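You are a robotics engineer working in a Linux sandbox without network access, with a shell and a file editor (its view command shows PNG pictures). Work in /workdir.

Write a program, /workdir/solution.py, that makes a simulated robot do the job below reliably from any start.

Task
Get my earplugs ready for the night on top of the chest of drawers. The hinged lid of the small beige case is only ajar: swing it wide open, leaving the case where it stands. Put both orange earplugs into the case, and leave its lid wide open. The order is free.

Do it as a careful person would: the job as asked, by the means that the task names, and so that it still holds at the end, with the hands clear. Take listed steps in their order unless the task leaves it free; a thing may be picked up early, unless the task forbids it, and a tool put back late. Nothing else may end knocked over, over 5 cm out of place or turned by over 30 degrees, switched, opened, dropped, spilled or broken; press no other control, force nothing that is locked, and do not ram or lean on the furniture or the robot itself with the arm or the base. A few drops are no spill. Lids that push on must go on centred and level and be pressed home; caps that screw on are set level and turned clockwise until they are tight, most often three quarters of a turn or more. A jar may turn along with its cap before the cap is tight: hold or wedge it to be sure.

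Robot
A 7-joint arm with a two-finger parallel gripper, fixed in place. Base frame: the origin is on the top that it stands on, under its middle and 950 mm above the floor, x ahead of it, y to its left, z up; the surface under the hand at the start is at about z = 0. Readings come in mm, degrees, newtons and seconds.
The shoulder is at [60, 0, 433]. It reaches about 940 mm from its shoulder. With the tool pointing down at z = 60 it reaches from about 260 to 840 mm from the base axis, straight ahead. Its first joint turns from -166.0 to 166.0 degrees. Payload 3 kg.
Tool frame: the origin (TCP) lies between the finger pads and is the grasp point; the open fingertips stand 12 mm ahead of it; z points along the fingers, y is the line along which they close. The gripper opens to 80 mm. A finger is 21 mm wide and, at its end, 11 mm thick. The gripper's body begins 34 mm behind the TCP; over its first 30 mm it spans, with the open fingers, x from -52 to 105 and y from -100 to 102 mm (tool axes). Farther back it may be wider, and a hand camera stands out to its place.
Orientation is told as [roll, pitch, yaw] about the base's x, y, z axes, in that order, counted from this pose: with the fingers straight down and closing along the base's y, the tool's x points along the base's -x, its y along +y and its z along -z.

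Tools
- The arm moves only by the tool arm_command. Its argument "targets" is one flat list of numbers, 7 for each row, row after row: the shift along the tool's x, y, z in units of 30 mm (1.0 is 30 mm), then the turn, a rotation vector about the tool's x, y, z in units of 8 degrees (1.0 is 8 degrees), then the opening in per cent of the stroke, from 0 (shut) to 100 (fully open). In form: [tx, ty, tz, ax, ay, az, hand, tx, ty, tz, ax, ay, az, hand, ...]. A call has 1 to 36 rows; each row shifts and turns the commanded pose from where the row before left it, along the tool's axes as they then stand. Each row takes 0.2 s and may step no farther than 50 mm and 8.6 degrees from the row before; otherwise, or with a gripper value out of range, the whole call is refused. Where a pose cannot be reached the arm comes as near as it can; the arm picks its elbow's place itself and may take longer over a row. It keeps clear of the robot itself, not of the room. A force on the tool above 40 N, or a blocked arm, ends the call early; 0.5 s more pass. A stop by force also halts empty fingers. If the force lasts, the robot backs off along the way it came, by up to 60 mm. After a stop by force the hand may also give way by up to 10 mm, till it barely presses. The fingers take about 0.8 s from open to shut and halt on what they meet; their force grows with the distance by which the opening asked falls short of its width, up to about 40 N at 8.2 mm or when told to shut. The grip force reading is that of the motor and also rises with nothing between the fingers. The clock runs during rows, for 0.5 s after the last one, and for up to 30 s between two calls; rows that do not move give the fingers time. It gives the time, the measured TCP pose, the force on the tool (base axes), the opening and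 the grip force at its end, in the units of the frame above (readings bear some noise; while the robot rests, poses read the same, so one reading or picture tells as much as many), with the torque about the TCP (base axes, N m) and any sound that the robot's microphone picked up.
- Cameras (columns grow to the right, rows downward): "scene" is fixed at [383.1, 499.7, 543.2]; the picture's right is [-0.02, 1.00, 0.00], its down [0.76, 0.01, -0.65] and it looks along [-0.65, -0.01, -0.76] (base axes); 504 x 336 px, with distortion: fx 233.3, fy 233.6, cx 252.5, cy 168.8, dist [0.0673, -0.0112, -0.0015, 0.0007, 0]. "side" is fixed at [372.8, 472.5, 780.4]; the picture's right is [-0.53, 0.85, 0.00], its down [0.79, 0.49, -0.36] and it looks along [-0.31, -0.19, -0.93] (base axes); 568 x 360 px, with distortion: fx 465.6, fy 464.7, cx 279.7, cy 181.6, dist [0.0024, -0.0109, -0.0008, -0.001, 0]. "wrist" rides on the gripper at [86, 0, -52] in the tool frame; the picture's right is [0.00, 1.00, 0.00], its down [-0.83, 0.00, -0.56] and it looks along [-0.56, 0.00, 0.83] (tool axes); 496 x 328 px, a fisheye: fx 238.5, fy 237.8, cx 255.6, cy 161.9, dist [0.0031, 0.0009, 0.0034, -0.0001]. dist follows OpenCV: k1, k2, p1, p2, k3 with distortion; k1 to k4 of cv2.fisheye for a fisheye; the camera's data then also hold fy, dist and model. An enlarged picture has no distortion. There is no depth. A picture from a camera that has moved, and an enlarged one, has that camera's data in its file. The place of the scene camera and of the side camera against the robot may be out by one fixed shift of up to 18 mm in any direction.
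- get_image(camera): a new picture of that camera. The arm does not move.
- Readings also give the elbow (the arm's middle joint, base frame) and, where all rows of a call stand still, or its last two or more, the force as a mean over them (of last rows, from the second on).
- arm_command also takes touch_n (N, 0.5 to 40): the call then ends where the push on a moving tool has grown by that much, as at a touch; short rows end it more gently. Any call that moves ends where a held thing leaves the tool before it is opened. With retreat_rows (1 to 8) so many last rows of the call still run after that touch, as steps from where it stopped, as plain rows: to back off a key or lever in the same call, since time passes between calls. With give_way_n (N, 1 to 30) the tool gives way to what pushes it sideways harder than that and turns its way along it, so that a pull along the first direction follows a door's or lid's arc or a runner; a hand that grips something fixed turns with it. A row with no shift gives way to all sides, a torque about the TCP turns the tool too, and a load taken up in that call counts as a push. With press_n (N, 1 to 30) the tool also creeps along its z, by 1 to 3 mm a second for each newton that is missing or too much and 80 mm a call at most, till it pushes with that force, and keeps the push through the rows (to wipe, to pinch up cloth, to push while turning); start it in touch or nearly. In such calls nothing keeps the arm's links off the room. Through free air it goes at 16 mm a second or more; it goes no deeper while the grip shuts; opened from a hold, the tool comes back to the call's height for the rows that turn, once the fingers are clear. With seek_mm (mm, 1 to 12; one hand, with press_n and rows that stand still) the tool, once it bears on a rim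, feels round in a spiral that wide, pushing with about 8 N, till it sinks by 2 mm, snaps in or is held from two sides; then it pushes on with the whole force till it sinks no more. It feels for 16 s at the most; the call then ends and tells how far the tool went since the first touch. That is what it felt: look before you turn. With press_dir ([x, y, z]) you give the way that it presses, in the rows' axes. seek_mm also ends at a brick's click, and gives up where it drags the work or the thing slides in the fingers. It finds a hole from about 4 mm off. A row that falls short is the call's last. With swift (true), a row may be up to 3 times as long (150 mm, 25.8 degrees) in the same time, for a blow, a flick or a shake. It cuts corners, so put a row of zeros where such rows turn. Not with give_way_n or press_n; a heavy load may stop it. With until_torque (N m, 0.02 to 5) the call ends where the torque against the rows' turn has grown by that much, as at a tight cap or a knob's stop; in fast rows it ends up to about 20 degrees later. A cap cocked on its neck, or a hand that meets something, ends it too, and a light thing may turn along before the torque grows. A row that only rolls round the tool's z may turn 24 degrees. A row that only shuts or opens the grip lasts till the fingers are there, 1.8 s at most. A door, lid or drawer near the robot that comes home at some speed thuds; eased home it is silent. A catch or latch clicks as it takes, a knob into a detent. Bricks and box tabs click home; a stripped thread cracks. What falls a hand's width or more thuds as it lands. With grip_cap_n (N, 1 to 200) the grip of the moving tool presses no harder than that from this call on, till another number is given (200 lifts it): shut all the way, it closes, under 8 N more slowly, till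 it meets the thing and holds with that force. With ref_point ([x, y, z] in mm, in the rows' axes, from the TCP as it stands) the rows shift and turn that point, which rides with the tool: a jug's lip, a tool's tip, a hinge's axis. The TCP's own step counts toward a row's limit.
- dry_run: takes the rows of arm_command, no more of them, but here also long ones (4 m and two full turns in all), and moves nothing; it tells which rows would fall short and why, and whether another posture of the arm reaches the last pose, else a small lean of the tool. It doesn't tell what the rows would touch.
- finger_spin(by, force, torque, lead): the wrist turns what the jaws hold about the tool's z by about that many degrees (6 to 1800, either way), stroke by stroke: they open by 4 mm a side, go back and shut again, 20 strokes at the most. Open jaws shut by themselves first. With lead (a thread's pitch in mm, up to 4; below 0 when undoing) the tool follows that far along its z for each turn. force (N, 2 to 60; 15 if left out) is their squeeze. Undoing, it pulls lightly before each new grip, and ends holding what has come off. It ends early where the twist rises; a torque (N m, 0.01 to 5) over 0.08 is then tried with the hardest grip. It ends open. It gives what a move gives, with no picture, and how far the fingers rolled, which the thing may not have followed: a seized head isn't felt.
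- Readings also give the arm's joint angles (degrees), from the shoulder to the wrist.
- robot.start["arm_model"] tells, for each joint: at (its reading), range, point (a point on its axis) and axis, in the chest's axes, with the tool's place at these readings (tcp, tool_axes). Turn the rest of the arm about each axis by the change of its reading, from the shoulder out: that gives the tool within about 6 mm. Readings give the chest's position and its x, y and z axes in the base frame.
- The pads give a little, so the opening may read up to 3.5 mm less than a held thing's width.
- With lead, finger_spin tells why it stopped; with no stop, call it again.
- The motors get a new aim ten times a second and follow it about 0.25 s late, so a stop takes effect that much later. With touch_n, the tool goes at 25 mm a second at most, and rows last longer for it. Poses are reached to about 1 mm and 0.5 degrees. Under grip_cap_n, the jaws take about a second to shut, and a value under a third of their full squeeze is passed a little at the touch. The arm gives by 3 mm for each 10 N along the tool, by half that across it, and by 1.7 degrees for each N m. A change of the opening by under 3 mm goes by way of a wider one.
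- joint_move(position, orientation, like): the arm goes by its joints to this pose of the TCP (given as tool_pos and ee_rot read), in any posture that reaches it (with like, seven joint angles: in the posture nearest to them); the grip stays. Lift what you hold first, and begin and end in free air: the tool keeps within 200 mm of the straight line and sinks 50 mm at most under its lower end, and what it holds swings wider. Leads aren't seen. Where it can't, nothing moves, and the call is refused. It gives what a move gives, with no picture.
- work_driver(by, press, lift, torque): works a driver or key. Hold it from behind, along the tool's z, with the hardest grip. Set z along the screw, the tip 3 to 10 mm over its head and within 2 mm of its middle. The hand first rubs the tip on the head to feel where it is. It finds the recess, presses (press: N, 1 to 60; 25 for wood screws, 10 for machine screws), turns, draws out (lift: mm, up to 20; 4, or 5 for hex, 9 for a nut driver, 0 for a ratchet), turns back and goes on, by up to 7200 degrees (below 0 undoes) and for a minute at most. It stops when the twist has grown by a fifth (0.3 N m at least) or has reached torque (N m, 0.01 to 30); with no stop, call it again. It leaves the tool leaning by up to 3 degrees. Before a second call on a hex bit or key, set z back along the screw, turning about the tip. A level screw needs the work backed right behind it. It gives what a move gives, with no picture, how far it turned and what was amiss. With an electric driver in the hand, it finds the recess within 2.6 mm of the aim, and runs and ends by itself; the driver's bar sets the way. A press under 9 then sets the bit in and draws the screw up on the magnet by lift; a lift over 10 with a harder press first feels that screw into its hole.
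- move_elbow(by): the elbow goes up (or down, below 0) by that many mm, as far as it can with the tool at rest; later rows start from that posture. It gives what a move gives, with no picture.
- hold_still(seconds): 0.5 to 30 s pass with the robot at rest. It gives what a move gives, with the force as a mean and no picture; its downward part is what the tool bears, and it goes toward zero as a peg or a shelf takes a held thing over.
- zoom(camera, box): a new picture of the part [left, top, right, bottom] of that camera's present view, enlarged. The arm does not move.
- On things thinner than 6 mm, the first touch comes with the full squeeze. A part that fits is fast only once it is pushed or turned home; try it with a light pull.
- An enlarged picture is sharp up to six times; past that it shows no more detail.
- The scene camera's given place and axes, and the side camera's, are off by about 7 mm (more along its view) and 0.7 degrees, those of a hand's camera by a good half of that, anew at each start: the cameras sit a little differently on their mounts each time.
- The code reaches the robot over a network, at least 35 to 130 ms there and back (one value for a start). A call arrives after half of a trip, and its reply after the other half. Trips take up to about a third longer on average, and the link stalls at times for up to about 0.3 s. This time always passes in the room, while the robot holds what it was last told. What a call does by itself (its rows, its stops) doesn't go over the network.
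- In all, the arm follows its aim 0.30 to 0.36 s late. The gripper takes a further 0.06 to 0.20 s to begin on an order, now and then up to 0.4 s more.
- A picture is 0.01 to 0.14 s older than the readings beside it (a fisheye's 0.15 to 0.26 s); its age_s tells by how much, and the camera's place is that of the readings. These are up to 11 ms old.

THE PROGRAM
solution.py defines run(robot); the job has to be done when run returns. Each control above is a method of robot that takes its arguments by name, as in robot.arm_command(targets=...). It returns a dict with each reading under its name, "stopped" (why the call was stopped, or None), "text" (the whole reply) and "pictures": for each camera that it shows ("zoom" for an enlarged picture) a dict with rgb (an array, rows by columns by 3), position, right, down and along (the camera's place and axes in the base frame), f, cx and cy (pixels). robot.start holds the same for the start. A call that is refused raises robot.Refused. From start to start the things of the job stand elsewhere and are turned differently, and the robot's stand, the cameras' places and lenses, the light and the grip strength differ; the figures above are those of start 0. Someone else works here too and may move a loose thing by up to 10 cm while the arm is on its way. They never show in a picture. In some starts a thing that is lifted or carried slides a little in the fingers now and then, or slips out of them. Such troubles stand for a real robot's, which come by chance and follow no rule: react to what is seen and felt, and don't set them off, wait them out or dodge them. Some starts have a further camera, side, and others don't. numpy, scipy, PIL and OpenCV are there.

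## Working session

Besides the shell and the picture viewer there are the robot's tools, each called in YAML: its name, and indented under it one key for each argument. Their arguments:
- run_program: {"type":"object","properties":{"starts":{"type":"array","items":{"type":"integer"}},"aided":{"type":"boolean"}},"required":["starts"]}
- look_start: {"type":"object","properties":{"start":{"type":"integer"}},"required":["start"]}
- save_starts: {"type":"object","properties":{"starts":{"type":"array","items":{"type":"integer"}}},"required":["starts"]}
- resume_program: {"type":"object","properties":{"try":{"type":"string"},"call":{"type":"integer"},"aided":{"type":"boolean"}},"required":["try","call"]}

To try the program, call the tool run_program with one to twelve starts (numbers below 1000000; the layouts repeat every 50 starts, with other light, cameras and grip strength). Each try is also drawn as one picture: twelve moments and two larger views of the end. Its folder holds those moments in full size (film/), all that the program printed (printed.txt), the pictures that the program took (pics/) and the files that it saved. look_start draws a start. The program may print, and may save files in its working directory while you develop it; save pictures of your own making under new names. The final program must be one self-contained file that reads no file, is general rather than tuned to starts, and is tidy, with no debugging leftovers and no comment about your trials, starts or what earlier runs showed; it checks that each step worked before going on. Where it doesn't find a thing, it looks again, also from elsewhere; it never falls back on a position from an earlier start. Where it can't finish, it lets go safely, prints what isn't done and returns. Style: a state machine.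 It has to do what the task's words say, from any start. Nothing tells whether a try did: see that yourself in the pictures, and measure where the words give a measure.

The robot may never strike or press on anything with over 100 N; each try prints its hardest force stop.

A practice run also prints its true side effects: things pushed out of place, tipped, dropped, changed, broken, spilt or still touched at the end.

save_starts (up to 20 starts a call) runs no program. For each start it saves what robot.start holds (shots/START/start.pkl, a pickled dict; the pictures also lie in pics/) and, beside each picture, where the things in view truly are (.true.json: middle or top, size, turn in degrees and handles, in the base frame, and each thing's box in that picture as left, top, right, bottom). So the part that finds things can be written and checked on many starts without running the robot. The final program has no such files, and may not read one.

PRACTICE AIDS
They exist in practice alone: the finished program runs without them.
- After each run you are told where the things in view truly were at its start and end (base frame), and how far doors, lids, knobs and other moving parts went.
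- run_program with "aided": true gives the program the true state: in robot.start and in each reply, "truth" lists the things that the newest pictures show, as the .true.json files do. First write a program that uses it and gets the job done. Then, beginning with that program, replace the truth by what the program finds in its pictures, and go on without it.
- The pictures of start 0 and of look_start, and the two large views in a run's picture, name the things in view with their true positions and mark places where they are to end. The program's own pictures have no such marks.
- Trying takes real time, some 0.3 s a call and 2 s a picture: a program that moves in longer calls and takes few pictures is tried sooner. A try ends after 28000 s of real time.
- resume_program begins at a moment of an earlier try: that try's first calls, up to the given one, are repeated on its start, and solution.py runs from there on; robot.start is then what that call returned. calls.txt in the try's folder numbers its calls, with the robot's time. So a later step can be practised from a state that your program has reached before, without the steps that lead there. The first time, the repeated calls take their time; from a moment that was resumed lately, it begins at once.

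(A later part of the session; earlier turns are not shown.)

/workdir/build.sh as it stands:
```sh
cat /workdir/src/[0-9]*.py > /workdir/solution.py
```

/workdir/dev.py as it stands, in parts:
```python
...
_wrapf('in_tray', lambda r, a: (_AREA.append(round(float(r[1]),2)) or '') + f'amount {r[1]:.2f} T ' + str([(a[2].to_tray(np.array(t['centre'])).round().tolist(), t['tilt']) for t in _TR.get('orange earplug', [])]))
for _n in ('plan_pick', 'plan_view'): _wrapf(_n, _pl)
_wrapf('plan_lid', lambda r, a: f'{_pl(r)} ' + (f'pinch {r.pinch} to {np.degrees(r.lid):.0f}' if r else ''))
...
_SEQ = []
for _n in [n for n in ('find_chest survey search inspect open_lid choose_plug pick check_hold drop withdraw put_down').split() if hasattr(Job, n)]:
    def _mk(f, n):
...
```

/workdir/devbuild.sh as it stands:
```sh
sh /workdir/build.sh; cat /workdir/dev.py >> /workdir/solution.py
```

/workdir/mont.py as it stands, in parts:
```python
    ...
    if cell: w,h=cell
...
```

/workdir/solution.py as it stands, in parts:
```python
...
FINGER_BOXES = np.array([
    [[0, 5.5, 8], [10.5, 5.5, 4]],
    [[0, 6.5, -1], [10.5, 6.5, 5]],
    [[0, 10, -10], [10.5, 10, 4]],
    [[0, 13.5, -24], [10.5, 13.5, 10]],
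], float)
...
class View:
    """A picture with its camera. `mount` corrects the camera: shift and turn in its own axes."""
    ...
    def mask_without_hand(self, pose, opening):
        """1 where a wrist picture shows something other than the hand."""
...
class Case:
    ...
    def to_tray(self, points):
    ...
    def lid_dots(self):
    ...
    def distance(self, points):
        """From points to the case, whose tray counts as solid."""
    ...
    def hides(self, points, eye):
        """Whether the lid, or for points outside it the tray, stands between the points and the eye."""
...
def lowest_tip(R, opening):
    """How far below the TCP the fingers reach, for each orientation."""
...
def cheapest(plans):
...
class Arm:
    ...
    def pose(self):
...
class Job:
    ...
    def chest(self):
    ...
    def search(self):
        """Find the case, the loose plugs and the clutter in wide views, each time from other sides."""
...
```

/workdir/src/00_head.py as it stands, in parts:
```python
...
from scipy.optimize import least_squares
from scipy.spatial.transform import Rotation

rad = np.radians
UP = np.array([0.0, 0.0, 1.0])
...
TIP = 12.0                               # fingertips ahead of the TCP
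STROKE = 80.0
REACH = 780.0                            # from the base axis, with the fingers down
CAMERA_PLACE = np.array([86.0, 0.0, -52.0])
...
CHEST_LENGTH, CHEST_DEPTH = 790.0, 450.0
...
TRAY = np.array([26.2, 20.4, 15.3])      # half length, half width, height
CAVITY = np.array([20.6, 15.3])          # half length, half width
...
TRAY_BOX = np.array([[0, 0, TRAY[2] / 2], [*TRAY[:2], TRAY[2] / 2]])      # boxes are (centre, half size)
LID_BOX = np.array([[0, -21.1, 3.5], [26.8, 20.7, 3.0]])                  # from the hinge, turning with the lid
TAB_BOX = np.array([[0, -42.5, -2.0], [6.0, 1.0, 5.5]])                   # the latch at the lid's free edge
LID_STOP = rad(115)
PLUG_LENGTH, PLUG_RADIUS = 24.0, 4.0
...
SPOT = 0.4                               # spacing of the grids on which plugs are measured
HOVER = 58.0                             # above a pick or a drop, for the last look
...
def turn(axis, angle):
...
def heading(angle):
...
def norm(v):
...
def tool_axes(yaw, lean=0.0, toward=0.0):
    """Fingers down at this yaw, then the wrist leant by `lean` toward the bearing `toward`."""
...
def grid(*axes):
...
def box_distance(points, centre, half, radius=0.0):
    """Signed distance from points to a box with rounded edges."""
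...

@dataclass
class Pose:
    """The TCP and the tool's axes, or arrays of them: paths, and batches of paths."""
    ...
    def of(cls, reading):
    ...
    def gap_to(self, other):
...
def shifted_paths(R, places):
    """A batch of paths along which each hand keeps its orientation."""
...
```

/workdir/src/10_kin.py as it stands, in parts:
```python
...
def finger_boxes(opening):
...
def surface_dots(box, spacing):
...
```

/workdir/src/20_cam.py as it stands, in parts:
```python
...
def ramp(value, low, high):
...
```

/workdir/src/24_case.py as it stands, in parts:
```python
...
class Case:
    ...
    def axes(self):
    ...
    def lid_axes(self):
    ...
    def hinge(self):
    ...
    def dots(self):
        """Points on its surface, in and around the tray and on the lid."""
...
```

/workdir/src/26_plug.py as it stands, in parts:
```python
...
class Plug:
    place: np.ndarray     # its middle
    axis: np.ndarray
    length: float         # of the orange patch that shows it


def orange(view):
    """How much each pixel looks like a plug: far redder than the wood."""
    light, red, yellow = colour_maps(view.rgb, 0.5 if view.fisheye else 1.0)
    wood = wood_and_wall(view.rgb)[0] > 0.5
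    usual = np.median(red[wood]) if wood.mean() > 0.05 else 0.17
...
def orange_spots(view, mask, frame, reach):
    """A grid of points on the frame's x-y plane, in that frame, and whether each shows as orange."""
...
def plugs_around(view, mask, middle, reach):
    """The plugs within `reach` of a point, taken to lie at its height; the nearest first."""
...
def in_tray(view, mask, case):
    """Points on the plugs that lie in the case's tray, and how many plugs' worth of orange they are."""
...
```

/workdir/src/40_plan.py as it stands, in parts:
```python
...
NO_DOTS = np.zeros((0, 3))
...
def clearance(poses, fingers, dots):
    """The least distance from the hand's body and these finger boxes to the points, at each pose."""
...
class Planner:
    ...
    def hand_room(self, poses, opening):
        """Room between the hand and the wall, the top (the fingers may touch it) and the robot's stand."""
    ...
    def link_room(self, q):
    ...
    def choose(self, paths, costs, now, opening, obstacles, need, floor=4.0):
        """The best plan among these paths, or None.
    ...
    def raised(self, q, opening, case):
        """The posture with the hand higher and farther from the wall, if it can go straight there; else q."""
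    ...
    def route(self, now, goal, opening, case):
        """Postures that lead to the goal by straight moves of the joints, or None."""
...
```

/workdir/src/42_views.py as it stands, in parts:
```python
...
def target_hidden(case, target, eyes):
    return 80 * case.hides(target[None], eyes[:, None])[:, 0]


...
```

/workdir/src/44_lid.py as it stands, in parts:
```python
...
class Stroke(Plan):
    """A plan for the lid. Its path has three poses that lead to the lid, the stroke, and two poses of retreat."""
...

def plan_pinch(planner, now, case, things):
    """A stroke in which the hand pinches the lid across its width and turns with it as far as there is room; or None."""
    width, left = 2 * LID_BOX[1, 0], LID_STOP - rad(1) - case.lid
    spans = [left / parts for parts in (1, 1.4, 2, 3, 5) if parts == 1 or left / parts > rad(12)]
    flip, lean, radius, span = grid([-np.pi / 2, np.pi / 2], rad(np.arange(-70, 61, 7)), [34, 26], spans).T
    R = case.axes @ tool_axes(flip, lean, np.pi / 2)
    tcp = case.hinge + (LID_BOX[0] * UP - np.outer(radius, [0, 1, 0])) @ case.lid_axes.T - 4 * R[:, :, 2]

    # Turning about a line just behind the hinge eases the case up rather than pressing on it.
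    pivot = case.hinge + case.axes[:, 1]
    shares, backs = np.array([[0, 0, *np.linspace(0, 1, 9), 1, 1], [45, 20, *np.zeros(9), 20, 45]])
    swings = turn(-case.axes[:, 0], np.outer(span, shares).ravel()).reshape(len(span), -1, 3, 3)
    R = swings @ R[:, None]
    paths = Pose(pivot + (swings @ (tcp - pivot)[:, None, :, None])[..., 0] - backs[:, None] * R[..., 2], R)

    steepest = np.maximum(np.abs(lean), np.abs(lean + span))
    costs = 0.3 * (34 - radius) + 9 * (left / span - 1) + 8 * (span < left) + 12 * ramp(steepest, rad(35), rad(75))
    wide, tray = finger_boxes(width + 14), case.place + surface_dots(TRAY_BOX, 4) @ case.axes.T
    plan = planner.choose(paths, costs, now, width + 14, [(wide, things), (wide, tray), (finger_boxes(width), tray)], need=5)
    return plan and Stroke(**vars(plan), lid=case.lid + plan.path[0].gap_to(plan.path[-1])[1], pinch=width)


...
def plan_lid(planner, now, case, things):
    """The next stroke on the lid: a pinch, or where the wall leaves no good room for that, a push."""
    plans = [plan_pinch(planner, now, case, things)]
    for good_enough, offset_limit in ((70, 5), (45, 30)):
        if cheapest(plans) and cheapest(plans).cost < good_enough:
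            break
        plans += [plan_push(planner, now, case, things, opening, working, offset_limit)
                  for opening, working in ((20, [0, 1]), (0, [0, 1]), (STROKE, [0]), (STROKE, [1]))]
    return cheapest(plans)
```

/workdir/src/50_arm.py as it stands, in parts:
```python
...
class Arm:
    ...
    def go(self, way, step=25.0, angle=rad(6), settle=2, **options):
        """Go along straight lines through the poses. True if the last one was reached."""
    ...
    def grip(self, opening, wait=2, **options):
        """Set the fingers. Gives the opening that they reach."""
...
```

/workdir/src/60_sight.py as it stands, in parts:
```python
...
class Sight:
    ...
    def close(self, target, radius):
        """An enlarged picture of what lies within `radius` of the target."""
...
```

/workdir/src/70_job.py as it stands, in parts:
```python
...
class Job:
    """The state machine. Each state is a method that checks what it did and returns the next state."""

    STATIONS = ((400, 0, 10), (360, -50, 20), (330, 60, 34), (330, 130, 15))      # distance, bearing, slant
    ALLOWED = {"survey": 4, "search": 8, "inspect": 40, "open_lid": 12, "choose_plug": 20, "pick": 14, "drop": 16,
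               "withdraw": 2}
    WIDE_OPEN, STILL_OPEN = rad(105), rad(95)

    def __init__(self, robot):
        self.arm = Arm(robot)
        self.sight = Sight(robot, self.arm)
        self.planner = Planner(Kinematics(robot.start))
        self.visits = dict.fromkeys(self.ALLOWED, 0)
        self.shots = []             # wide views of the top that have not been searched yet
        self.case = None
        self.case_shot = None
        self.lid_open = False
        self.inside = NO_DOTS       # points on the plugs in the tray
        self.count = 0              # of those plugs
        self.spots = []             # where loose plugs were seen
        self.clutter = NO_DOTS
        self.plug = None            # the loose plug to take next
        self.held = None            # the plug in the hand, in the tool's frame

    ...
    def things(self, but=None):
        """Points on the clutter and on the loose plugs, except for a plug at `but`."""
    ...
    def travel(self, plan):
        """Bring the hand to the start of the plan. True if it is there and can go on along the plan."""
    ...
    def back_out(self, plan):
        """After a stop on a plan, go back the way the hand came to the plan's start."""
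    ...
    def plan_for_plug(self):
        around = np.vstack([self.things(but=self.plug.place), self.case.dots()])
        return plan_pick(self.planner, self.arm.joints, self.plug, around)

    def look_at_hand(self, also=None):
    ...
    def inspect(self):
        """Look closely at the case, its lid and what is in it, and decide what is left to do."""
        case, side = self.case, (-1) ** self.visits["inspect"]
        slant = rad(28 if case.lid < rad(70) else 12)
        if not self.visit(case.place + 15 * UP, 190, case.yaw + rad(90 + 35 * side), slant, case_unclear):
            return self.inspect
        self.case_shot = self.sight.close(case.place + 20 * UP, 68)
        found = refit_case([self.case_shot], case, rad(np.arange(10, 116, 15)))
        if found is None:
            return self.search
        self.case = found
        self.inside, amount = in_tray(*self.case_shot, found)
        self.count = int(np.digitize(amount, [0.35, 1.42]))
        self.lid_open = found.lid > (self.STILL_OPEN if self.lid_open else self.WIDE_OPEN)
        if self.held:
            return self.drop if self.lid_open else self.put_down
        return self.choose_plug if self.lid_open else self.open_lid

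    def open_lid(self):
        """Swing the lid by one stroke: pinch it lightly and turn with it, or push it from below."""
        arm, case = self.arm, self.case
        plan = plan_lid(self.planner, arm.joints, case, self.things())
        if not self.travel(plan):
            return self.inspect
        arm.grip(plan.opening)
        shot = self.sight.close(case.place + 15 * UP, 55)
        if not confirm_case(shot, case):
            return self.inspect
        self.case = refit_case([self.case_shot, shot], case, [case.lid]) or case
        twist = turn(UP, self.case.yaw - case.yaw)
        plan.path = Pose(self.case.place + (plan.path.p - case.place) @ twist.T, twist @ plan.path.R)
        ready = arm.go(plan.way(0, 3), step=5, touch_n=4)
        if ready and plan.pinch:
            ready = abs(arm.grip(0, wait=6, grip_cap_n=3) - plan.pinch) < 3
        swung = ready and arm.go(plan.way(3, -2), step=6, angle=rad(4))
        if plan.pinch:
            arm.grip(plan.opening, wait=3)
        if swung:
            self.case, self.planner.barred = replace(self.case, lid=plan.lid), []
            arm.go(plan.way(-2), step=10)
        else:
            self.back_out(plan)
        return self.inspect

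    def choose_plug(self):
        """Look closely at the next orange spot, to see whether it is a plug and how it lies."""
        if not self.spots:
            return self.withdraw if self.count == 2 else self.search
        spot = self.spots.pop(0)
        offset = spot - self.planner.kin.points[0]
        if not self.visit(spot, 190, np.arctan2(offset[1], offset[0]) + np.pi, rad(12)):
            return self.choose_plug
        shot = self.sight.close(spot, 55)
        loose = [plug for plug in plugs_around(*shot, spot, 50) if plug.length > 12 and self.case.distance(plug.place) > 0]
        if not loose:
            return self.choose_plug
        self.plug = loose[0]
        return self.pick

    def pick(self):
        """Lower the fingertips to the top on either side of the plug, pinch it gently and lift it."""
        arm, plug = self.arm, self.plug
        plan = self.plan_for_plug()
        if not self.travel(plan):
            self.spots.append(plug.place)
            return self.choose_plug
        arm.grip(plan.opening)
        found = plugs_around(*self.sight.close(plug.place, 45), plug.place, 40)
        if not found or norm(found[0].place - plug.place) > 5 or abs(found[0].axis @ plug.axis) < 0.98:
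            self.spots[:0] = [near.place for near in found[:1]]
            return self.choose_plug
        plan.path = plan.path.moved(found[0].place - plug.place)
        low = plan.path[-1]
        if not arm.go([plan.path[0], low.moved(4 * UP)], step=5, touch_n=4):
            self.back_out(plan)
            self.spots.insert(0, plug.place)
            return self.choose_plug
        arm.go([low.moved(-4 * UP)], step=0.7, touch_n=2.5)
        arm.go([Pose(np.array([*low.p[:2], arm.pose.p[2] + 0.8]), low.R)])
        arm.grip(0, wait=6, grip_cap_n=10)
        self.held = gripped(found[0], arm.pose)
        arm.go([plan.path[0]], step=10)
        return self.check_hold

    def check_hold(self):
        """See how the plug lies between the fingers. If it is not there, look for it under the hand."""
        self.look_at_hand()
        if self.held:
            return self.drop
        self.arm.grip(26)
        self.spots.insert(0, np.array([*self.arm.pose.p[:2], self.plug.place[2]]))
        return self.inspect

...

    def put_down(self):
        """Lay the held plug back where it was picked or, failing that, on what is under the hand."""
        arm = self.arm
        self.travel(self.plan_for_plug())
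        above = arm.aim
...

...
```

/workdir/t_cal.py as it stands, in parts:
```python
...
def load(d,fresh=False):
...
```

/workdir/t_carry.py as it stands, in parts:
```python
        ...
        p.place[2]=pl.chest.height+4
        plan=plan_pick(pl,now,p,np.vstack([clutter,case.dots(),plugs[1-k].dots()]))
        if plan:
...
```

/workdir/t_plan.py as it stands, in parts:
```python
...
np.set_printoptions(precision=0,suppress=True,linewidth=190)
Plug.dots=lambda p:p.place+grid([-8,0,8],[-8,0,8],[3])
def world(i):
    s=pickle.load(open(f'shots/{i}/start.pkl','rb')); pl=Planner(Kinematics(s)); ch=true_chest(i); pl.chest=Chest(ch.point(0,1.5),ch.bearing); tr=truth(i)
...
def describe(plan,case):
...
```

```bash
cd /workdir; python - <<'E'
p='src/44_lid.py'; s=open(p).read()
a=s.index('def plan_pinch'); b=s.index('@dataclass\nclass Pushes')
s=s[:a]+'''def pinches_across(case):
    """Ways to pinch the lid by its two sides: the tool's axes, the pads' middle in the lid's frame, costs, the width."""
    flip, lean, radius = grid([-np.pi / 2, np.pi / 2], rad(np.arange(-70, 61, 7)), [34, 26]).T
    pads = LID_BOX[0] * UP - np.outer(radius, [0, 1, 0])
    return case.axes @ tool_axes(flip, lean, np.pi / 2), pads, 0.3 * (34 - radius), 2 * LID_BOX[1, 0]


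def pinches_on_edge(case):
    """Ways to pinch the lid by its two faces, beside the latch. This needs less room along the hinge."""
    flip, lean, x, radius = grid([0, np.pi], rad(np.arange(-60, 61, 10)), [-22, -19, 19, 22], [35, 29]).T
    R = turn(UP, lean) @ turn([-1, 0, 0], np.pi / 2) @ turn(UP, flip)
    pads, width = LID_BOX[0] * UP + np.column_stack([x, -radius, 0 * x]), 2 * LID_BOX[1, 2]
    free = clearance(Pose(pads - PAD * R[..., 2], R), finger_boxes(width), surface_dots(TAB_BOX, 2)) > 2.4
    costs = 12 + 0.3 * (35 - radius) + 0.5 * np.abs(x) - 9.5
    return case.lid_axes @ R[free], pads[free], costs[free], width


def plan_pinch(planner, now, case, things, pinches):
    """A stroke in which the hand pinches the lid and turns with it as far as there is room; or None."""
    R, pads, costs, width = pinches
    left = LID_STOP - rad(1) - case.lid
    spans = [left / parts for parts in (1, 1.4, 2, 3, 5) if parts == 1 or left / parts > rad(12)]
    kind, span = np.repeat(np.arange(len(R)), len(spans)), np.tile(spans, len(R))
    tcp = (case.hinge + pads @ case.lid_axes.T - PAD * R[..., 2])[kind]

    # Turning about a line just behind the hinge eases the case up rather than pressing on it.
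    pivot = case.hinge + case.axes[:, 1]
    shares, backs = np.array([[0, 0, *np.linspace(0, 1, 9), 1, 1], [45, 20, *np.zeros(9), 20, 45]])
    swings = turn(-case.axes[:, 0], np.outer(span, shares).ravel()).reshape(len(span), -1, 3, 3)
    R = swings @ R[kind, None]
    paths = Pose(pivot + (swings @ (tcp - pivot)[:, None, :, None])[..., 0] - backs[:, None] * R[..., 2], R)

    steepest = np.arccos(np.clip(-R[..., 2, 2].max(1), -1, 1))
    costs = costs[kind] + 9 * (left / span - 1) + 8 * (span < left) + 12 * ramp(steepest, rad(35), rad(75))
    wide, tray = finger_boxes(width + 14), case.place + surface_dots(TRAY_BOX, 4) @ case.axes.T
    plan = planner.choose(paths, costs, now, width + 14, [(wide, things), (wide, tray), (finger_boxes(width), tray)], need=5)
    return plan and Stroke(**vars(plan), lid=case.lid + plan.path[0].gap_to(plan.path[-1])[1], pinch=width)


'''+s[b:]
s=s.replace("    plans = [plan_pinch(planner, now, case, things)]\n","    plans = [plan_pinch(planner, now, case, things, pinches(case)) for pinches in (pinches_across, pinches_on_edge)]\n")
s=s.replace("12 + 0.3 * (35 - radius) + 0.5 * np.abs(x) - 9.5","12 + 0.3 * (35 - radius) + 0.5 * (np.abs(x) - 19)")
open(p,'w').write(s)
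p='src/00_head.py'; s=open(p).read()
s=s.replace("STROKE = 80.0\n","PAD = 4.0                                # the pads' middle ahead of the TCP\nSTROKE = 80.0\n")
open(p,'w').write(s)
E
cat t_pinch.py; sh build.sh
```

```text
from t_plan import *
for i in map(int,sys.argv[1:]):
    pl,case,plugs,clutter,now=world(i); t=time.time()
    things=np.vstack([clutter]+[p.dots() for p in plugs])
    print(f'{i} out {pl.chest.out(case.place):.0f} rel {np.degrees(wrap(case.yaw+np.pi/2-pl.chest.bearing)):.0f}:')
    for _ in range(7):
        t=time.time(); plan=plan_lid(pl,now,case,things)
        if plan is None: print('NONE'); break
        r=pl.route(now,plan.posture,80,case); now=pl.follow(plan.posture[None],plan.path[None])[0][0]
        case.lid=plan.lid
        print('   ',plan.pinch,describe(plan,case),'route',r and len(r),'->',round(np.degrees(case.lid)),round(time.time()-t,1),flush=True)
        if case.lid>rad(110): break
```

```bash
cd /workdir; (python t_pinch.py 3 19 23 | cut -c1-130 > a.txt &  python t_pinch.py 42 48 5 | cut -c1-130 > b.txt; wait); cat a.txt b.txt
```

```text
3 out 25 rel 78:
    0.0 cost 43 op 80 lean 38 from -20 roll -135 q [-32.  37.  49. 155.   1.  25. -87.] route 3 -> 51 10.9
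    0.0 cost 25 op 80 lean 45 from -30 roll -120 q [-42.  43.  56. 157.   3.  24. -67.] route 1 -> 72 5.5
    0.0 cost 26 op 80 lean 30 from -60 roll -150 q [-32.  42.  48. 160.  -1.  -5. -68.] route 3 -> 93 5.4
    0.0 cost 45 op 80 lean 30 from -70 roll -165 q [-30.  41.  49. 165.  -1. -16. -72.] route 1 -> 113 4.3
19 out 46 rel -159:
    53.6 cost 73 op 68 lean 49 from -180 roll 0 q [ 67.  42.   4. 123.  80.  47.  21.] route 1 -> 46 7.9
    53.6 cost 50 op 68 lean 21 from -180 roll 180 q [ 38.  45.  35. 133. -19.   9. -73.] route 3 -> 69 0.9
    53.6 cost 28 op 68 lean 14 from -180 roll 180 q [ 46.  40.  28. 133. -22.  10. -67.] route 3 -> 91 1.2
    53.6 cost 4 op 68 lean 14 from -180 roll 180 q [ 47.  38.  28. 134. -14.  11. -73.] route 3 -> 114 1.2
23 out 49 rel -46:
    0.0 cost 20 op 20 lean 45 from 10 roll 0 q [-15.  27.  -5. 154. 150.  48.   2.] route 1 -> 51 7.4
    0.0 cost 10 op 80 lean 38 from 30 roll 15 q [-20.  26.  -1. 146. 121.  34.  26.] route 3 -> 72 13.8
    0.0 cost 14 op 20 lean 45 from 60 roll -15 q [-27.  26.   1. 145.  87.  44.  -3.] route 1 -> 93 10.8
    0.0 cost 27 op 80 lean 30 from 60 roll 165 q [ -83.   40.   51.  158.   -1.   -1. -112.] route 3 -> 113 6.6
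42 out 78 rel 68:
    0.0 cost 22 op 80 lean 38 from 0 roll -90 q [ 11.  48.  53. 145. -21.  37. -29.] route 3 -> 51 8.6
    6.0 cost 63 op 20 lean 40 from -16 roll -102 q [ 10.  55.  48. 144. -23.  26. -32.] route None -> 72 1.4
    6.0 cost 65 op 20 lean 21 from -29 roll 62 q [  60.   37.    3.  140. -121.  -20. -107.] route None -> 86 0.8
    0.0 cost 16 op 80 lean 15 from -100 roll 30 q [  37.   26.   29.  148. -139.    3.  -53.] route 1 -> 113 9.5
48 out 44 rel 139:
    0.0 cost 76 op 80 lean 45 from -80 roll 15 q [ 44.  49.  25. 110.  18.  55.  52.] route 3 -> 51 8.9
    0.0 cost 55 op 80 lean 52 from -70 roll 0 q [ 34.  60.  37. 101.   1.  68.  42.] route 1 -> 72 13.6
    6.0 cost 52 op 20 lean 62 from -80 roll 21 q [52. 58. 14. 94. 32. 77. 49.] route 3 -> 102 0.9
    6.0 cost 19 op 20 lean 32 from -110 roll -23 q [ 25.  47.  42. 135.   5.  16.  47.] route 3 -> 114 1.4
5 out 301 rel -3:
    0.0 cost 22 op 20 lean 30 from -10 roll 0 q [-25.  -8.   4. 161. -30.  51. -28.] route 1 -> 51 20.4
    53.6 cost 69 op 68 lean 49 from 0 roll -0 q [-91. -52.  98. 163.  20.  52. -68.] route 1 -> 63 6.2
    6.0 cost 18 op 20 lean 33 from -39 roll 56 q [-35.  -4.   4. 155. -20.  59.  37.] route 1 -> 114 6.3
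```

```bash
cd /workdir; cat > t_dbg.py <<'E'
from t_plan import *
for i,lids in ((3,(72,93)),(23,(72,93)),(42,(51,72))):
    pl,case,plugs,clutter,now=world(i); things=np.vstack([clutter]+[p.dots() for p in plugs])
    for lid in lids:
        case.lid=rad(lid); P=pinches_on_edge(case); plan=plan_pinch(pl,now,case,things,P)
        tcp=case.hinge+P[1]@case.lid_axes.T-4*P[0][...,2]; hr=pl.hand_room(Pose(tcp,P[0]),20)
        print(i,lid,len(P[0]),'hand ok',(hr>5).sum(),hr.max(),plan and describe(plan,case),plan and np.degrees(plan.lid))
        if plan:
            g=plan.posture; r=pl.route(now,g,80,case); print('   route',r and len(r),'link',pl.link_room(g[None]),'hand',pl.hand_room(plan.path,20),'raised',pl.raised(g,80,case) is not g, pl.hand_room(plan.path[:1],80))
E
python t_dbg.py
```

```text
3 72 116 hand ok 0 4.336652289879751 None None
3 93 116 hand ok 0 -4.864927655481267 None None
23 72 116 hand ok 16 15.68175717910217 None None
23 93 116 hand ok 0 -2.289953695904863 None None
42 51 116 hand ok 16 11.631557841099365 cost 68 op 20 lean 40 from -16 roll -102 q [ 18.  48.  46. 145.  -3.  24. -46.] 72.0
   route 3 link [68.] hand [42. 23.  7. 13. 18. 20. 18. 16. 14. 12. 10. 16. 23.] raised False [42.]
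42 72 116 hand ok 16 25.30540170380656 cost 66 op 20 lean 21 from -30 roll 62 q [  60.   37.    4.  140. -121.  -20. -107.] 86.0
   route 3 link [96.] hand [28. 21. 15. 14. 13. 12. 11.  9.  8.  7.  6. 10. 14.] raised True [28.]
```

```bash
cd /workdir; cat > src/46_carry.py <<'E'
# ---------------------------------------------------------------- moving a plug

def plug_hidden(case, plug, poses):
    """Whether the case hides a part of the plug from the camera, at each pose."""
    line = plug.place + np.outer([-0.5, 0, 0.5], plug.axis) * PLUG_LENGTH
    return case.hides(line, (poses.p + poses.R @ CAMERA_PLACE)[..., None, :]).any(-1)


def plan_pick(planner, now, plug, case, things):
    """A descent that brings the open fingertips down to either side of the plug, or to its two ends; or None."""
    plans, half, level = [], FINGER_BOXES[0, 1, 0], PLUG_RADIUS - 0.8
    for opening, across, skews, extra in ((26, 0, (-30, -15, 0, 15, 30), 0), (16, 0, (0,), 15), (36, 90, (-12, 0, 12), 20)):
        flip, skew, lean, off = grid([0, np.pi], rad(skews), rad(np.arange(-42, 43, 14)), np.arange(-9, 10, 3)).T
        yaw = np.arctan2(plug.axis[1], plug.axis[0]) + rad(across) + flip + skew
        R, side, slope = tool_axes(yaw, lean, yaw), np.where(lean < 0, -1, 1), np.tan(np.abs(lean)) + 1e-6

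        # A leaning pad reaches the plug's level only near its low corner: this far before it and behind it.
        before, behind = np.minimum(level / slope, 2 * half), level * slope
        corner = TIP * R[:, :, 2] - (side * half)[:, None] * R[:, :, 0]
        low = plug.place + (side * (before - behind) / 2 + off)[:, None] * heading(yaw) - corner
        low[:, 2] = plug.place[2] - PLUG_RADIUS + lowest_tip(R, opening)
        overlap = (before + behind) / 2 + (0.5 if across else 6) - np.abs(off)

        paths = shifted_paths(R, [low + up * UP for up in (HOVER, 30, 12, 0)])
        costs = (extra + 35 * np.abs(skew) + 45 * np.abs(lean) + 80 * np.abs(skew * lean) + 1.5 * np.abs(off)
                 + 30 * ramp(overlap, 8, 2) + 15 * plug_hidden(case, plug, paths[:, 0]))
        obstacles = [(finger_boxes(opening), np.vstack([things, case.dots()]))]
        plans.append(planner.choose(paths[overlap > 2], costs[overlap > 2], now, opening, obstacles, need=4, floor=-1))
        if plans[-1] and plans[-1].cost < 35:
            break
    return cheapest(plans)


def plan_drop(planner, now, case, held, width, inside):
    """A descent that brings the held plug (in the tool's frame) just over a free part of the tray, or None."""
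    opening, yaws = width + 9, rad(np.arange(0, 360, 15))
    yaw, lean, toward = np.vstack([grid(yaws, [0], [0]), grid(yaws, rad([12, 24, 36]), rad(np.arange(0, 360, 45)))]).T
    R = tool_axes(case.yaw + yaw, lean, case.yaw + toward)
    kind, x, y, lift = grid(np.arange(len(R)), [-6, 0, 6], [-6, -3, 0, 3, 6], [0, 5, 10]).T
    R, lean, spots = R[kind.astype(int)], lean[kind.astype(int)], np.column_stack([x, y, 0 * x])

    # Where the plug will lie in the tray. An end that meets the rim may stay on it, while a side rolls off it.
    axes = R @ held.axis @ case.axes
    flat = heading(np.arctan2(axes[:, 1], axes[:, 0]))
    line = spots[:, None] + np.linspace(-0.5, 0.5, 5)[:, None] * flat[:, None] * PLUG_LENGTH
    sideways = np.cross(flat, UP)[:, None] * PLUG_RADIUS / 2
    spare = -box_distance(np.hstack([line + sideways, line - sideways])[..., :2], 0, CAVITY, 4).max(1)
    costs = 70 * ramp(spare, 8, 0) ** 2 + 25 * lean + 0.8 * lift + 10 * np.abs(axes[:, 2])
    if len(inside):
        costs += 45 * ramp(cKDTree(case.to_tray(inside)[:, :2]).query(line[..., :2])[0], 6, 0).mean(1)
    else:       # to one side, leaving the other plug a place
        costs += 14 * ramp(np.abs(np.cross(spots, flat)[:, 2]), 6, 0) + 5 * ramp(y, 0, -6)

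    low = case.place + spots @ case.axes.T - R @ held.place
    under = PLUG_RADIUS + np.abs(axes[:, 2]) * PLUG_LENGTH / 2 - (R @ held.place)[:, 2]
    low[:, 2] = case.place[2] + TRAY[2] + 2.5 + lift + np.maximum(lowest_tip(R, opening), under)
    paths = shifted_paths(R, [low + up * UP for up in (HOVER - lift[:, None], 30, 14, 0)])[spare > 2]
    return planner.choose(paths, costs[spare > 2], now, opening, [(finger_boxes(opening), case.lid_dots())], need=4)


def plan_shove(planner, now, dots, ground, bearings, costs, length, things):
    """A level push with the shut fingertips, just above the height `ground`, on the plug that the dots lie on; or None.

    It goes along one of the bearings, each with its cost, to `length` past the middle of the dots.
    """
    leans = np.vstack([[0, 0], grid(rad([15, 30, 45]), rad([-90, 0, 90]))])       # leaning back, they would ride up
    way, kind, roll, aside = grid(np.arange(len(bearings)), np.arange(len(leans)), rad([0, 90, 180, 270]), np.linspace(-9, 9, 5)).T
    bearing, costs, (lean, toward) = bearings[way.astype(int)], costs[way.astype(int)], leans[kind.astype(int)].T
    R, ahead, left = tool_axes(bearing + roll, lean, bearing + toward), heading(bearing), heading(bearing + np.pi / 2)

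    tips = np.vstack([surface_dots(box, 3) for box in finger_boxes(0)[::len(FINGER_BOXES)]])
    x, y, z = np.moveaxis(tips @ tool_axes(roll, lean, toward).transpose(0, 2, 1), -1, 0)
    z = z - z.min(1, keepdims=True)
    front = np.where(z < 2 * PLUG_RADIUS, x, -np.inf).max(1)
    first, last = np.where(z < 3, y, np.inf).min(1), np.where(z < 3, y, -np.inf).max(1)
    cover = (last - first) / 2 - np.abs(aside)

    middle = dots.mean(0)
    level = middle + (aside - (first + last) / 2)[:, None] * left - front[:, None] * ahead
    level[:, 2] = ground + 2.2 + lowest_tip(R, 0)
    start, end = level + (((dots - middle) @ ahead.T).min(0) - 5)[:, None] * ahead, level + length * ahead
    paths = shifted_paths(R, [start + HOVER * UP, start + 20 * UP, start, (start + end) / 2, end, end + 20 * UP, end + HOVER * UP])
    costs = np.where(cover > 0, costs + 25 * lean + 20 * ramp(cover, 8, 0), np.inf)
    return planner.choose(paths, costs, now, 0, [(finger_boxes(0), things)], need=4, floor=0)


def plan_clearing(planner, now, plug, case, things):
    """A push that brings a plug out into the open, away from the case, the wall and other things; or None."""
    bearings, length = rad(np.arange(0, 360, 15)), 40
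    track = plug.place + np.linspace(0, length + 10, 6)[:, None, None] * heading(bearings)
    gaps, out = case.distance(track), planner.chest.out(track[-1])
    others = norm(track[-1, :, None] - things).min(-1, initial=np.inf)
    costs = 50 * ramp(gaps[-1], 45, 5) + 40 * ramp(out, 120, 30) + 40 * ramp(others, 40, 10)
    costs[(gaps.min(0) < np.minimum(gaps[0] - 1.5, 14)) | (out > CHEST_DEPTH - 60) | (norm(track[-1, :, :2]) > REACH)] = np.inf
    return plan_shove(planner, now, plug.dots(), planner.chest.height, bearings, costs, length, np.vstack([things, case.dots()]))


def plan_tipping(planner, now, on_rim, case, things):
    """A push toward the tray's middle on the part of a plug that lies on the rim, or None."""
    inward, turns = case.place - on_rim.mean(0), rad(np.arange(-60, 61, 15))
    return plan_shove(planner, now, on_rim, case.place[2] + TRAY[2], np.arctan2(inward[1], inward[0]) + turns,
                      40 * np.abs(turns), 11, np.vstack([things, case.lid_dots()]))


E
python - <<'E'
p='src/00_head.py'; s=open(p).read()
s=s.replace("from scipy.spatial.transform","from scipy.spatial import cKDTree\nfrom scipy.spatial.transform")
open(p,'w').write(s)
p='src/26_plug.py'; s=open(p).read()
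s=s.replace('''    length: float         # of the orange patch that shows it
''','''    length: float         # of the orange patch that shows it

    def dots(self):
        """Points on its outline, seen from above."""
        along, aside = grid(np.linspace(-0.5, 0.5, 5) * PLUG_LENGTH, [-PLUG_RADIUS, PLUG_RADIUS]).T
        return self.place + np.outer(along, self.axis) + np.outer(aside, np.cross(self.axis, UP))
''')
s+='''def on_rim(view, mask, case):
    """Points on the part of a plug that lies on the tray's rim instead of inside it; none if the rim is bare."""
    level = case.place + (TRAY[2] + PLUG_RADIUS / 2) * UP
    local, shown = orange_spots(view, mask, Pose(level, case.axes), 42)
    beyond = box_distance(local[..., :2], 0, CAVITY, 4)
    _, labels = cv2.connectedComponents((shown & (beyond > 0)).astype(np.uint8))
    covered = np.bincount(labels[(beyond > 2) & (beyond < 4.5)], minlength=labels.max() + 1)[1:] * SPOT ** 2
    return level + local[np.isin(labels, 1 + np.flatnonzero(covered > 6))] @ case.axes.T


'''
open(p,'w').write(s)
p='src/42_views.py'; s=open(p).read()
s=s.replace("    return 80 * case.hides(target[None], eyes[:, None])[:, 0]\n","    return 160 * case.hides(target + grid([-10, 0, 10], [-10, 0, 10], [0]), eyes[:, None]).mean(1)\n")
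open(p,'w').write(s)
E
sh build.sh
cat > t_dbg.py <<'E'
import pickle,glob,re,sys
from solution import *
np.set_printoptions(precision=1,suppress=True,linewidth=190)
# rim test on all saved close views of the case, with the logged fits
for d in sorted(glob.glob('runs/02[025]_start*')):
    S={s[0]:s for s in pickle.load(open(d+'/shots.pkl','rb'))['shots']}
    L=open(d+'/log.txt').read().split('\n'); out=[]
    for k,l in enumerate(L):
        if 'in_tray' in l and 'fit_case' in L[k-1] and 'pic' in L[k-2]:
            n=int(L[k-2].split()[1]); m=re.search(r'\[(.*?)\] yaw (\S+) lid (\S+)',L[k-1]); case=Case(np.array(m[1].split(),float),rad(float(m[2])),rad(float(m[3])))
            _,pic,r,mount,tr=S[n]; v=View(pic,mount); mask=v.mask_without_hand(Pose.of(r),r['opening'])
            a=in_tray(v,mask,case)[1]
            if a>0.1:
                p=on_rim(v,mask,case); out.append(f'{a:.1f}:{len(p)}'+(f'{case.to_tray(p.mean(0))}' if len(p) else ''))
    print(d[5:],*out)
E
python t_dbg.py
```

```text
020_start0 1.0:0 2.1:0
020_start19 0.9:0 1.8:0
020_start23 1.0:0 2.0:0
020_start3 0.9:0 0.9:0 1.9:0
020_start42 1.0:0 2.1:0
020_start5 0.9:0 1.8:0
022_start10 0.9:0 1.9:0
022_start26 1.0:0 2.1:0
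022_start29 0.9:0 1.9:0
022_start4 1.0:0 2.0:0
022_start46 1.0:0 2.0:0
022_start48 0.9:0 1.8:0
022_start53 1.0:0 1.9:0
022_start69 1.1:0 1.1:0 1.0:0 1.1:0 2.1:0
025_start10 0.9:0 1.9:0
025_start19 0.9:0 1.8:0
025_start3 0.8:0 1.8:0
025_start4 1.0:0 1.0:0
025_start46 0.5:0 0.5:0 0.5:0
025_start48 0.9:0 1.9:0
025_start5 0.9:0 1.8:0
025_start7 0.9:0 2.0:0
```

```bash
cd /workdir; cat show.py; grep -n -B2 in_tray runs/025_start46/log.txt | tail -12 | cut -c1-160; python show.py runs/025_start46 71 95
```

```text
import pickle,sys,numpy as np,cv2
from mont import mont
d=sys.argv[1]; S=pickle.load(open(f'{d}/shots.pkl','rb'))['shots']; want=[int(a) for a in sys.argv[2:]]
ims=[]
for s in S:
    if (not want and 'model' not in s[1]) or s[0] in want:
        im=s[1]['rgb'].astype(np.float32); im=np.clip(im*min(2.0,125/np.median(im[...,0])),0,255).astype(np.uint8)
        cv2.putText(im,str(s[0]),(5,30),0,1,(255,255,0),2); ims.append(im)
cols=min(len(ims),4 if len(ims)<=8 else 6); c=min(496,1560//cols)
mont(ims,cols,'v/a.png',cell=(c,c))
--
70-    pic 71
71-    fit_case 1v [251.  444.3  -0. ] yaw -32.4 lid 114.4 ERR [-0.2  0.2 -0. ] 0.6 -0.5 sup 0.98 (0.8s)
72:    in_tray amount 0.53 T [([-15.0, -10.0, 17.0], 0), ([46.0, 40.0, 4.0], 90)] (0.0s)
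--
89-    pic 95
90-    fit_case 1v [250.8 444.8  -0. ] yaw -32.8 lid 113.2 ERR [-0.6  0.6 -0. ] 0.2 -1.7 sup 1.13 (0.8s)
91:    in_tray amount 0.53 T [([-15.0, -10.0, 17.0], 0), ([39.0, 35.0, 4.0], 90)] (0.0s)
--
108-    pic 121
109-    fit_case 1v [251.  444.3  -0. ] yaw -32.5 lid 113.9 ERR [-0.2  0.2 -0. ] 0.5 -1.1 sup 1.07 (0.8s)
110:    in_tray amount 0.53 T [([-15.0, -10.0, 17.0], 0), ([24.0, 31.0, 4.0], 90)] (0.0s)
```

View /workdir/v/a.png

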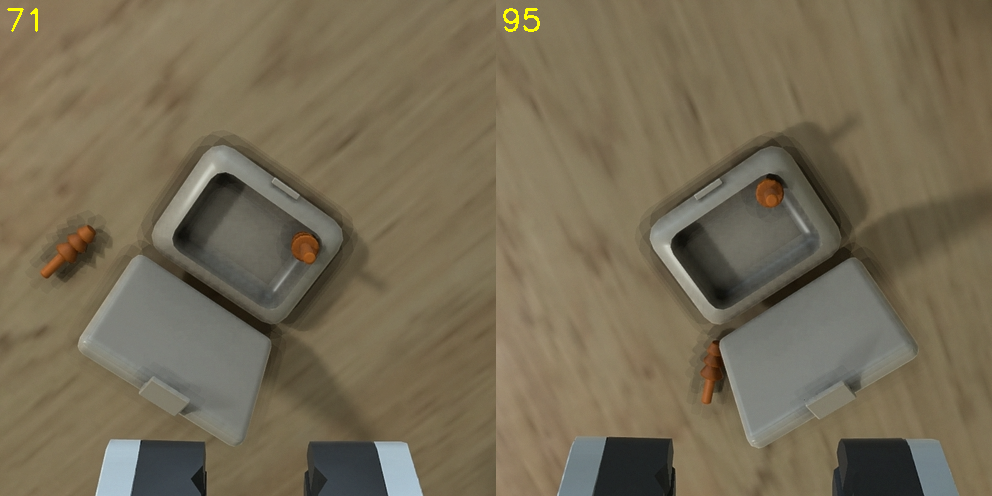

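```bash
cd /workdir; python - <<'E'
p='src/26_plug.py'; s=open(p).read()
s+='''def on_end(view, mask, case, inside):
    """Points on the shortest orange patch in the tray: a plug that stands on its end shows as one."""
    found = [plug for plug in plugs_around(view, mask, case.place + 7 * UP, 30) if norm(inside - plug.place).min() < 4]
    return inside[norm(inside - min(found, key=lambda plug: plug.length).place) < 9] if found else inside


'''
open(p,'w').write(s)
p='src/46_carry.py'; s=open(p).read()
a=s.index('def plan_tipping')
s=s[:a]+'''def plan_tipping(planner, now, dots, case, things):
    """A push on a plug that sticks up over the rim, toward the roomier half of the tray; or None."""
    middle, turns = dots.mean(0), rad(np.arange(-60, 61, 15))
    inward = case.place - np.copysign(6, case.to_tray(middle)[0]) * case.axes[:, 0] - middle
    return plan_shove(planner, now, dots, case.place[2] + TRAY[2], np.arctan2(inward[1], inward[0]) + turns,
                      40 * np.abs(turns), 11, np.vstack([things, case.lid_dots()]))


'''
open(p,'w').write(s)

p='src/70_job.py'; s=open(p).read()
def rep(a,b):
    global s
    assert s.count(a)==1,(s.count(a),a)
    s=s.replace(a,b)
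rep('''    ALLOWED = {"survey": 4, "search": 8, "inspect": 40, "open_lid": 12, "choose_plug": 20, "pick": 14, "drop": 16,
               "withdraw": 2}''','''    ALLOWED = {"survey": 4, "search": 8, "inspect": 60, "open_lid": 16, "choose_plug": 40, "pick": 24, "clear_plug": 10,
               "drop": 24, "tip_in": 5, "withdraw": 2}''')
rep('''        self.count = 0              # of those plugs
''','''        self.count = 0              # of those plugs
        self.proud = NO_DOTS        # points on one that sticks up over the rim
''')
rep('''        around = np.vstack([self.things(but=self.plug.place), self.case.dots()])
        return plan_pick(self.planner, self.arm.joints, self.plug, around)
''','''        return plan_pick(self.planner, self.arm.joints, self.plug, self.case, self.things(but=self.plug.place))

    def shove(self, plan):
        """Carry out a push with the shut fingertips, if there is a plan for one."""
        arm = self.arm
        if not self.travel(plan):
            return
        arm.grip(0, wait=4, grip_cap_n=10)
        if arm.go(plan.way(0, -2), step=5, touch_n=4):
            arm.go(plan.way(-2), step=10)
        else:
            self.back_out(plan)
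        arm.grip(26)
''')
rep('''        self.count = int(np.digitize(amount, [0.35, 1.42]))
''','''        self.count, self.proud = int(np.digitize(amount, [0.3, 1.3])), on_rim(*self.case_shot, found)
        if len(self.proud):
            self.count = min(self.count, 1)
        elif amount < self.count - 0.33:
            self.proud = on_end(*self.case_shot, found, self.inside)
''')
rep('''        return self.choose_plug if self.lid_open else self.open_lid
''','''        if not self.lid_open:
            return self.open_lid
        return self.tip_in if len(self.proud) and self.visits["tip_in"] < self.ALLOWED["tip_in"] else self.choose_plug
''')
rep('''        loose = [plug for plug in plugs_around(*shot, spot, 50) if plug.length > 12 and self.case.distance(plug.place) > 0]
''','''        loose = [plug for plug in plugs_around(*shot, spot, 50) if plug.length > 7 and self.case.distance(plug.place) > 0]
''')
rep('''        plan = self.plan_for_plug()
        if not self.travel(plan):
            self.spots.append(plug.place)
            return self.choose_plug
        arm.grip(plan.opening)
        found = plugs_around(*self.sight.close(plug.place, 45), plug.place, 40)
''','''        plan = self.plan_for_plug() if plug.length > 19 else None
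        if plan is None or plan.cost > self.AWKWARD + 15 * self.visits["clear_plug"]:
            return self.clear_plug
        if not self.travel(plan):
            self.spots.append(plug.place)
            return self.choose_plug
        arm.grip(plan.opening)
        hidden = plug_hidden(self.case, plug, arm.pose)
        found = [plug] if hidden else plugs_around(*self.sight.close(plug.place, 45), plug.place, 40)
''')
rep('''    def check_hold(self):''','''    def clear_plug(self):
        """Push a plug that is cramped, half hidden or on its end to where it can be picked."""
        plan = plan_clearing(self.planner, self.arm.joints, self.plug, self.case, self.things(but=self.plug.place))
        self.shove(plan)
        shift = plan.path.p[-1] - plan.path.p[0] if plan else np.zeros(3)
        self.spots.insert(0, self.plug.place + 0.7 * shift)
        return self.inspect

    def check_hold(self):''')
rep('''            self.back_out(plan)
            return self.check_hold
''','''            self.back_out(plan)
            self.planner.barred.append(plan.posture)
            return self.inspect
''')
rep('''    def put_down(self):''','''    def tip_in(self):
        """Brush over the rim, so that a plug that lies on it or stands on its end falls flat into the tray."""
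        self.shove(plan_tipping(self.planner, self.arm.joints, self.proud, self.case, self.things()))
        return self.inspect

    def put_down(self):''')
rep('''    WIDE_OPEN, STILL_OPEN = rad(105), rad(95)
''','''    WIDE_OPEN, STILL_OPEN = rad(105), rad(95)
    AWKWARD = 75                    # the cost of a pick above which the plug is first pushed into the open
''')
open(p,'w').write(s)
p='dev.py'; s=open(p).read()
s=s.replace("for _n in ('plan_pick', 'plan_view')","for _n in ('plan_pick', 'plan_view', 'plan_clearing', 'plan_tipping')").replace("drop withdraw put_down'","drop withdraw put_down clear_plug tip_in'")
open(p,'w').write(s)
s=open('t_plan.py').read().replace("Plug.dots=lambda p:p.place+grid([-8,0,8],[-8,0,8],[3])\n","");open('t_plan.py','w').write(s)
s=open('t_carry.py').read().replace("plan_pick(pl,now,p,np.vstack([clutter,case.dots(),plugs[1-k].dots()]))","plan_pick(pl,now,p,case,np.vstack([clutter,plugs[1-k].dots()]))");open('t_carry.py','w').write(s)
E
sh build.sh; (python t_carry.py 4 46 10 19 48 0 1 > a.txt &  python t_carry.py 3 5 23 42 7 2 6 > b.txt; wait); cat a.txt b.txt | sed 's/  */ /g'
```

```text
4 case out 160 | out 140 d 60 c 89 op 26 lean 28 skew 30; drop c 15 at [ 0. -6. 26.] yaw 180 lean 12 | out 240 d 80 c 26 op 26 lean 28 skew 0; drop c 18 at [ 0. 3. 29.] yaw 180 lean 24 | 5.6
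46 case out 206 | out 140 d 66 c 14 op 26 lean 14 skew 0; drop c 14 at [ 0. -6. 26.] yaw 180 lean 12 | out 240 d 63 c 91 op 26 lean 28 skew 30; drop c 20 at [-0. 3. 29.] yaw -0 lean 24 | 5.5
10 case out 372 | out 140 d 234 c 1 op 26 lean 0 skew 0; drop c 14 at [-0. -6. 26.] yaw 180 lean 12 | out 241 d 133 c 42 op 26 lean 28 skew 15; drop c 14 at [ 0. 3. 29.] yaw -0 lean 24 | 4.8
19 case out 46 | out 140 d 95 c 36 op 36 lean 0 skew nan; drop c 50 at [ 6. 0. 36.] yaw 76 lean 12 | out 240 d 203 c 1 op 26 lean 0 skew 0; drop c 55 at [-6. 0. 39.] yaw 77 lean 24 | 5.9
48 case out 44 | out 140 d 97 c 33 op 36 lean 0 skew nan; drop c 43 at [-6. 0. 30.] yaw 118 lean 24 | out 240 d 205 c 1 op 26 lean 0 skew 0; drop c 49 at [ 6. -0. 35.] yaw 132 lean 24 | 4.2
0 case out 195 | out 140 d 89 c 22 op 26 lean 14 skew 0; drop c 14 at [ 0. -6. 26.] yaw 180 lean 12 | out 240 d 138 c 1 op 26 lean 0 skew 0; drop c 19 at [-0. 3. 29.] yaw 180 lean 24 | 3.8
1 case out 177 | out 140 d 76 c 1 op 26 lean 0 skew 0; drop c 14 at [ 0. -6. 26.] yaw -0 lean 12 | out 240 d 142 c 2 op 26 lean 0 skew 0; drop c 25 at [-0. 3. 35.] yaw -3 lean 24 | 4.6
3 case out 25 | out 140 d 184 c 2 op 26 lean 0 skew 0; drop c 40 at [-0. -6. 33.] yaw 174 lean 36 | out 240 d 296 c 1 op 26 lean 0 skew 0; drop c 40 at [-0. 3. 33.] yaw 174 lean 36 | 4.7
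5 case out 301 | out 141 d 196 c 1 op 26 lean 0 skew 0; drop c 25 at [ 0. -6. 30.] yaw -3 lean 24 | out 241 d 80 c 20 op 26 lean 14 skew 0; drop c 26 at [-0. 3. 35.] yaw -3 lean 24 | 6.1
23 case out 49 | out 140 d 134 c 2 op 26 lean 0 skew 0; drop c 37 at [ 6. -0. 29.] yaw -45 lean 12 | out 240 d 248 c 1 op 26 lean 0 skew 0; drop c 40 at [-6. 0. 29.] yaw -45 lean 12 | 4.1
42 case out 78 | out 140 d 206 c 2 op 26 lean 0 skew 0; drop c 17 at [ 0. -6. 26.] yaw 180 lean 12 | out 240 d 303 c 1 op 26 lean 0 skew 0; drop c 18 at [-0. 3. 29.] yaw 180 lean 24 | 4.3
7 case out 396 | out 140 d 311 c 1 op 26 lean 0 skew 0; drop c 14 at [-0. -6. 26.] yaw -0 lean 12 | out 241 d 284 c 13 op 26 lean 14 skew 0; drop c 15 at [-0. 3. 29.] yaw -0 lean 24 | 3.8
2 case out 175 | out 141 d 192 c 1 op 26 lean 0 skew 0; drop c 14 at [ 0. -6. 26.] yaw -180 lean 12 | out 241 d 257 c 8 op 26 lean 0 skew 0; drop c 15 at [ 0. 3. 29.] yaw 180 lean 24 | 3.7
6 case out 252 | out 140 d 112 c 1 op 26 lean 0 skew 0; drop c 15 at [ 0. -6. 26.] yaw 0 lean 12 | out 240 d 76 c 24 op 26 lean 28 skew 0; drop c 18 at [ 0. 3. 29.] yaw -0 lean 24 | 4.0/workdir/t_carry.py:9: RuntimeWarning: invalid value encountered in arcsin
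  R=plan.path.R[0]; s+=f' out {pl.chest.out(p.place):.0f} d {norm(p.place-case.place):.0f} c {plan.cost:.0f} op {plan.opening} lean {np.degrees(np.arccos(-R[2,2])):.0f} skew {np.degrees(np.arcsin(abs(R[:,1]@p.axis))):.0f};'
```

```bash
cd /workdir; sh devbuild.sh; python -c "import solution"
```

```text
(no output)
```

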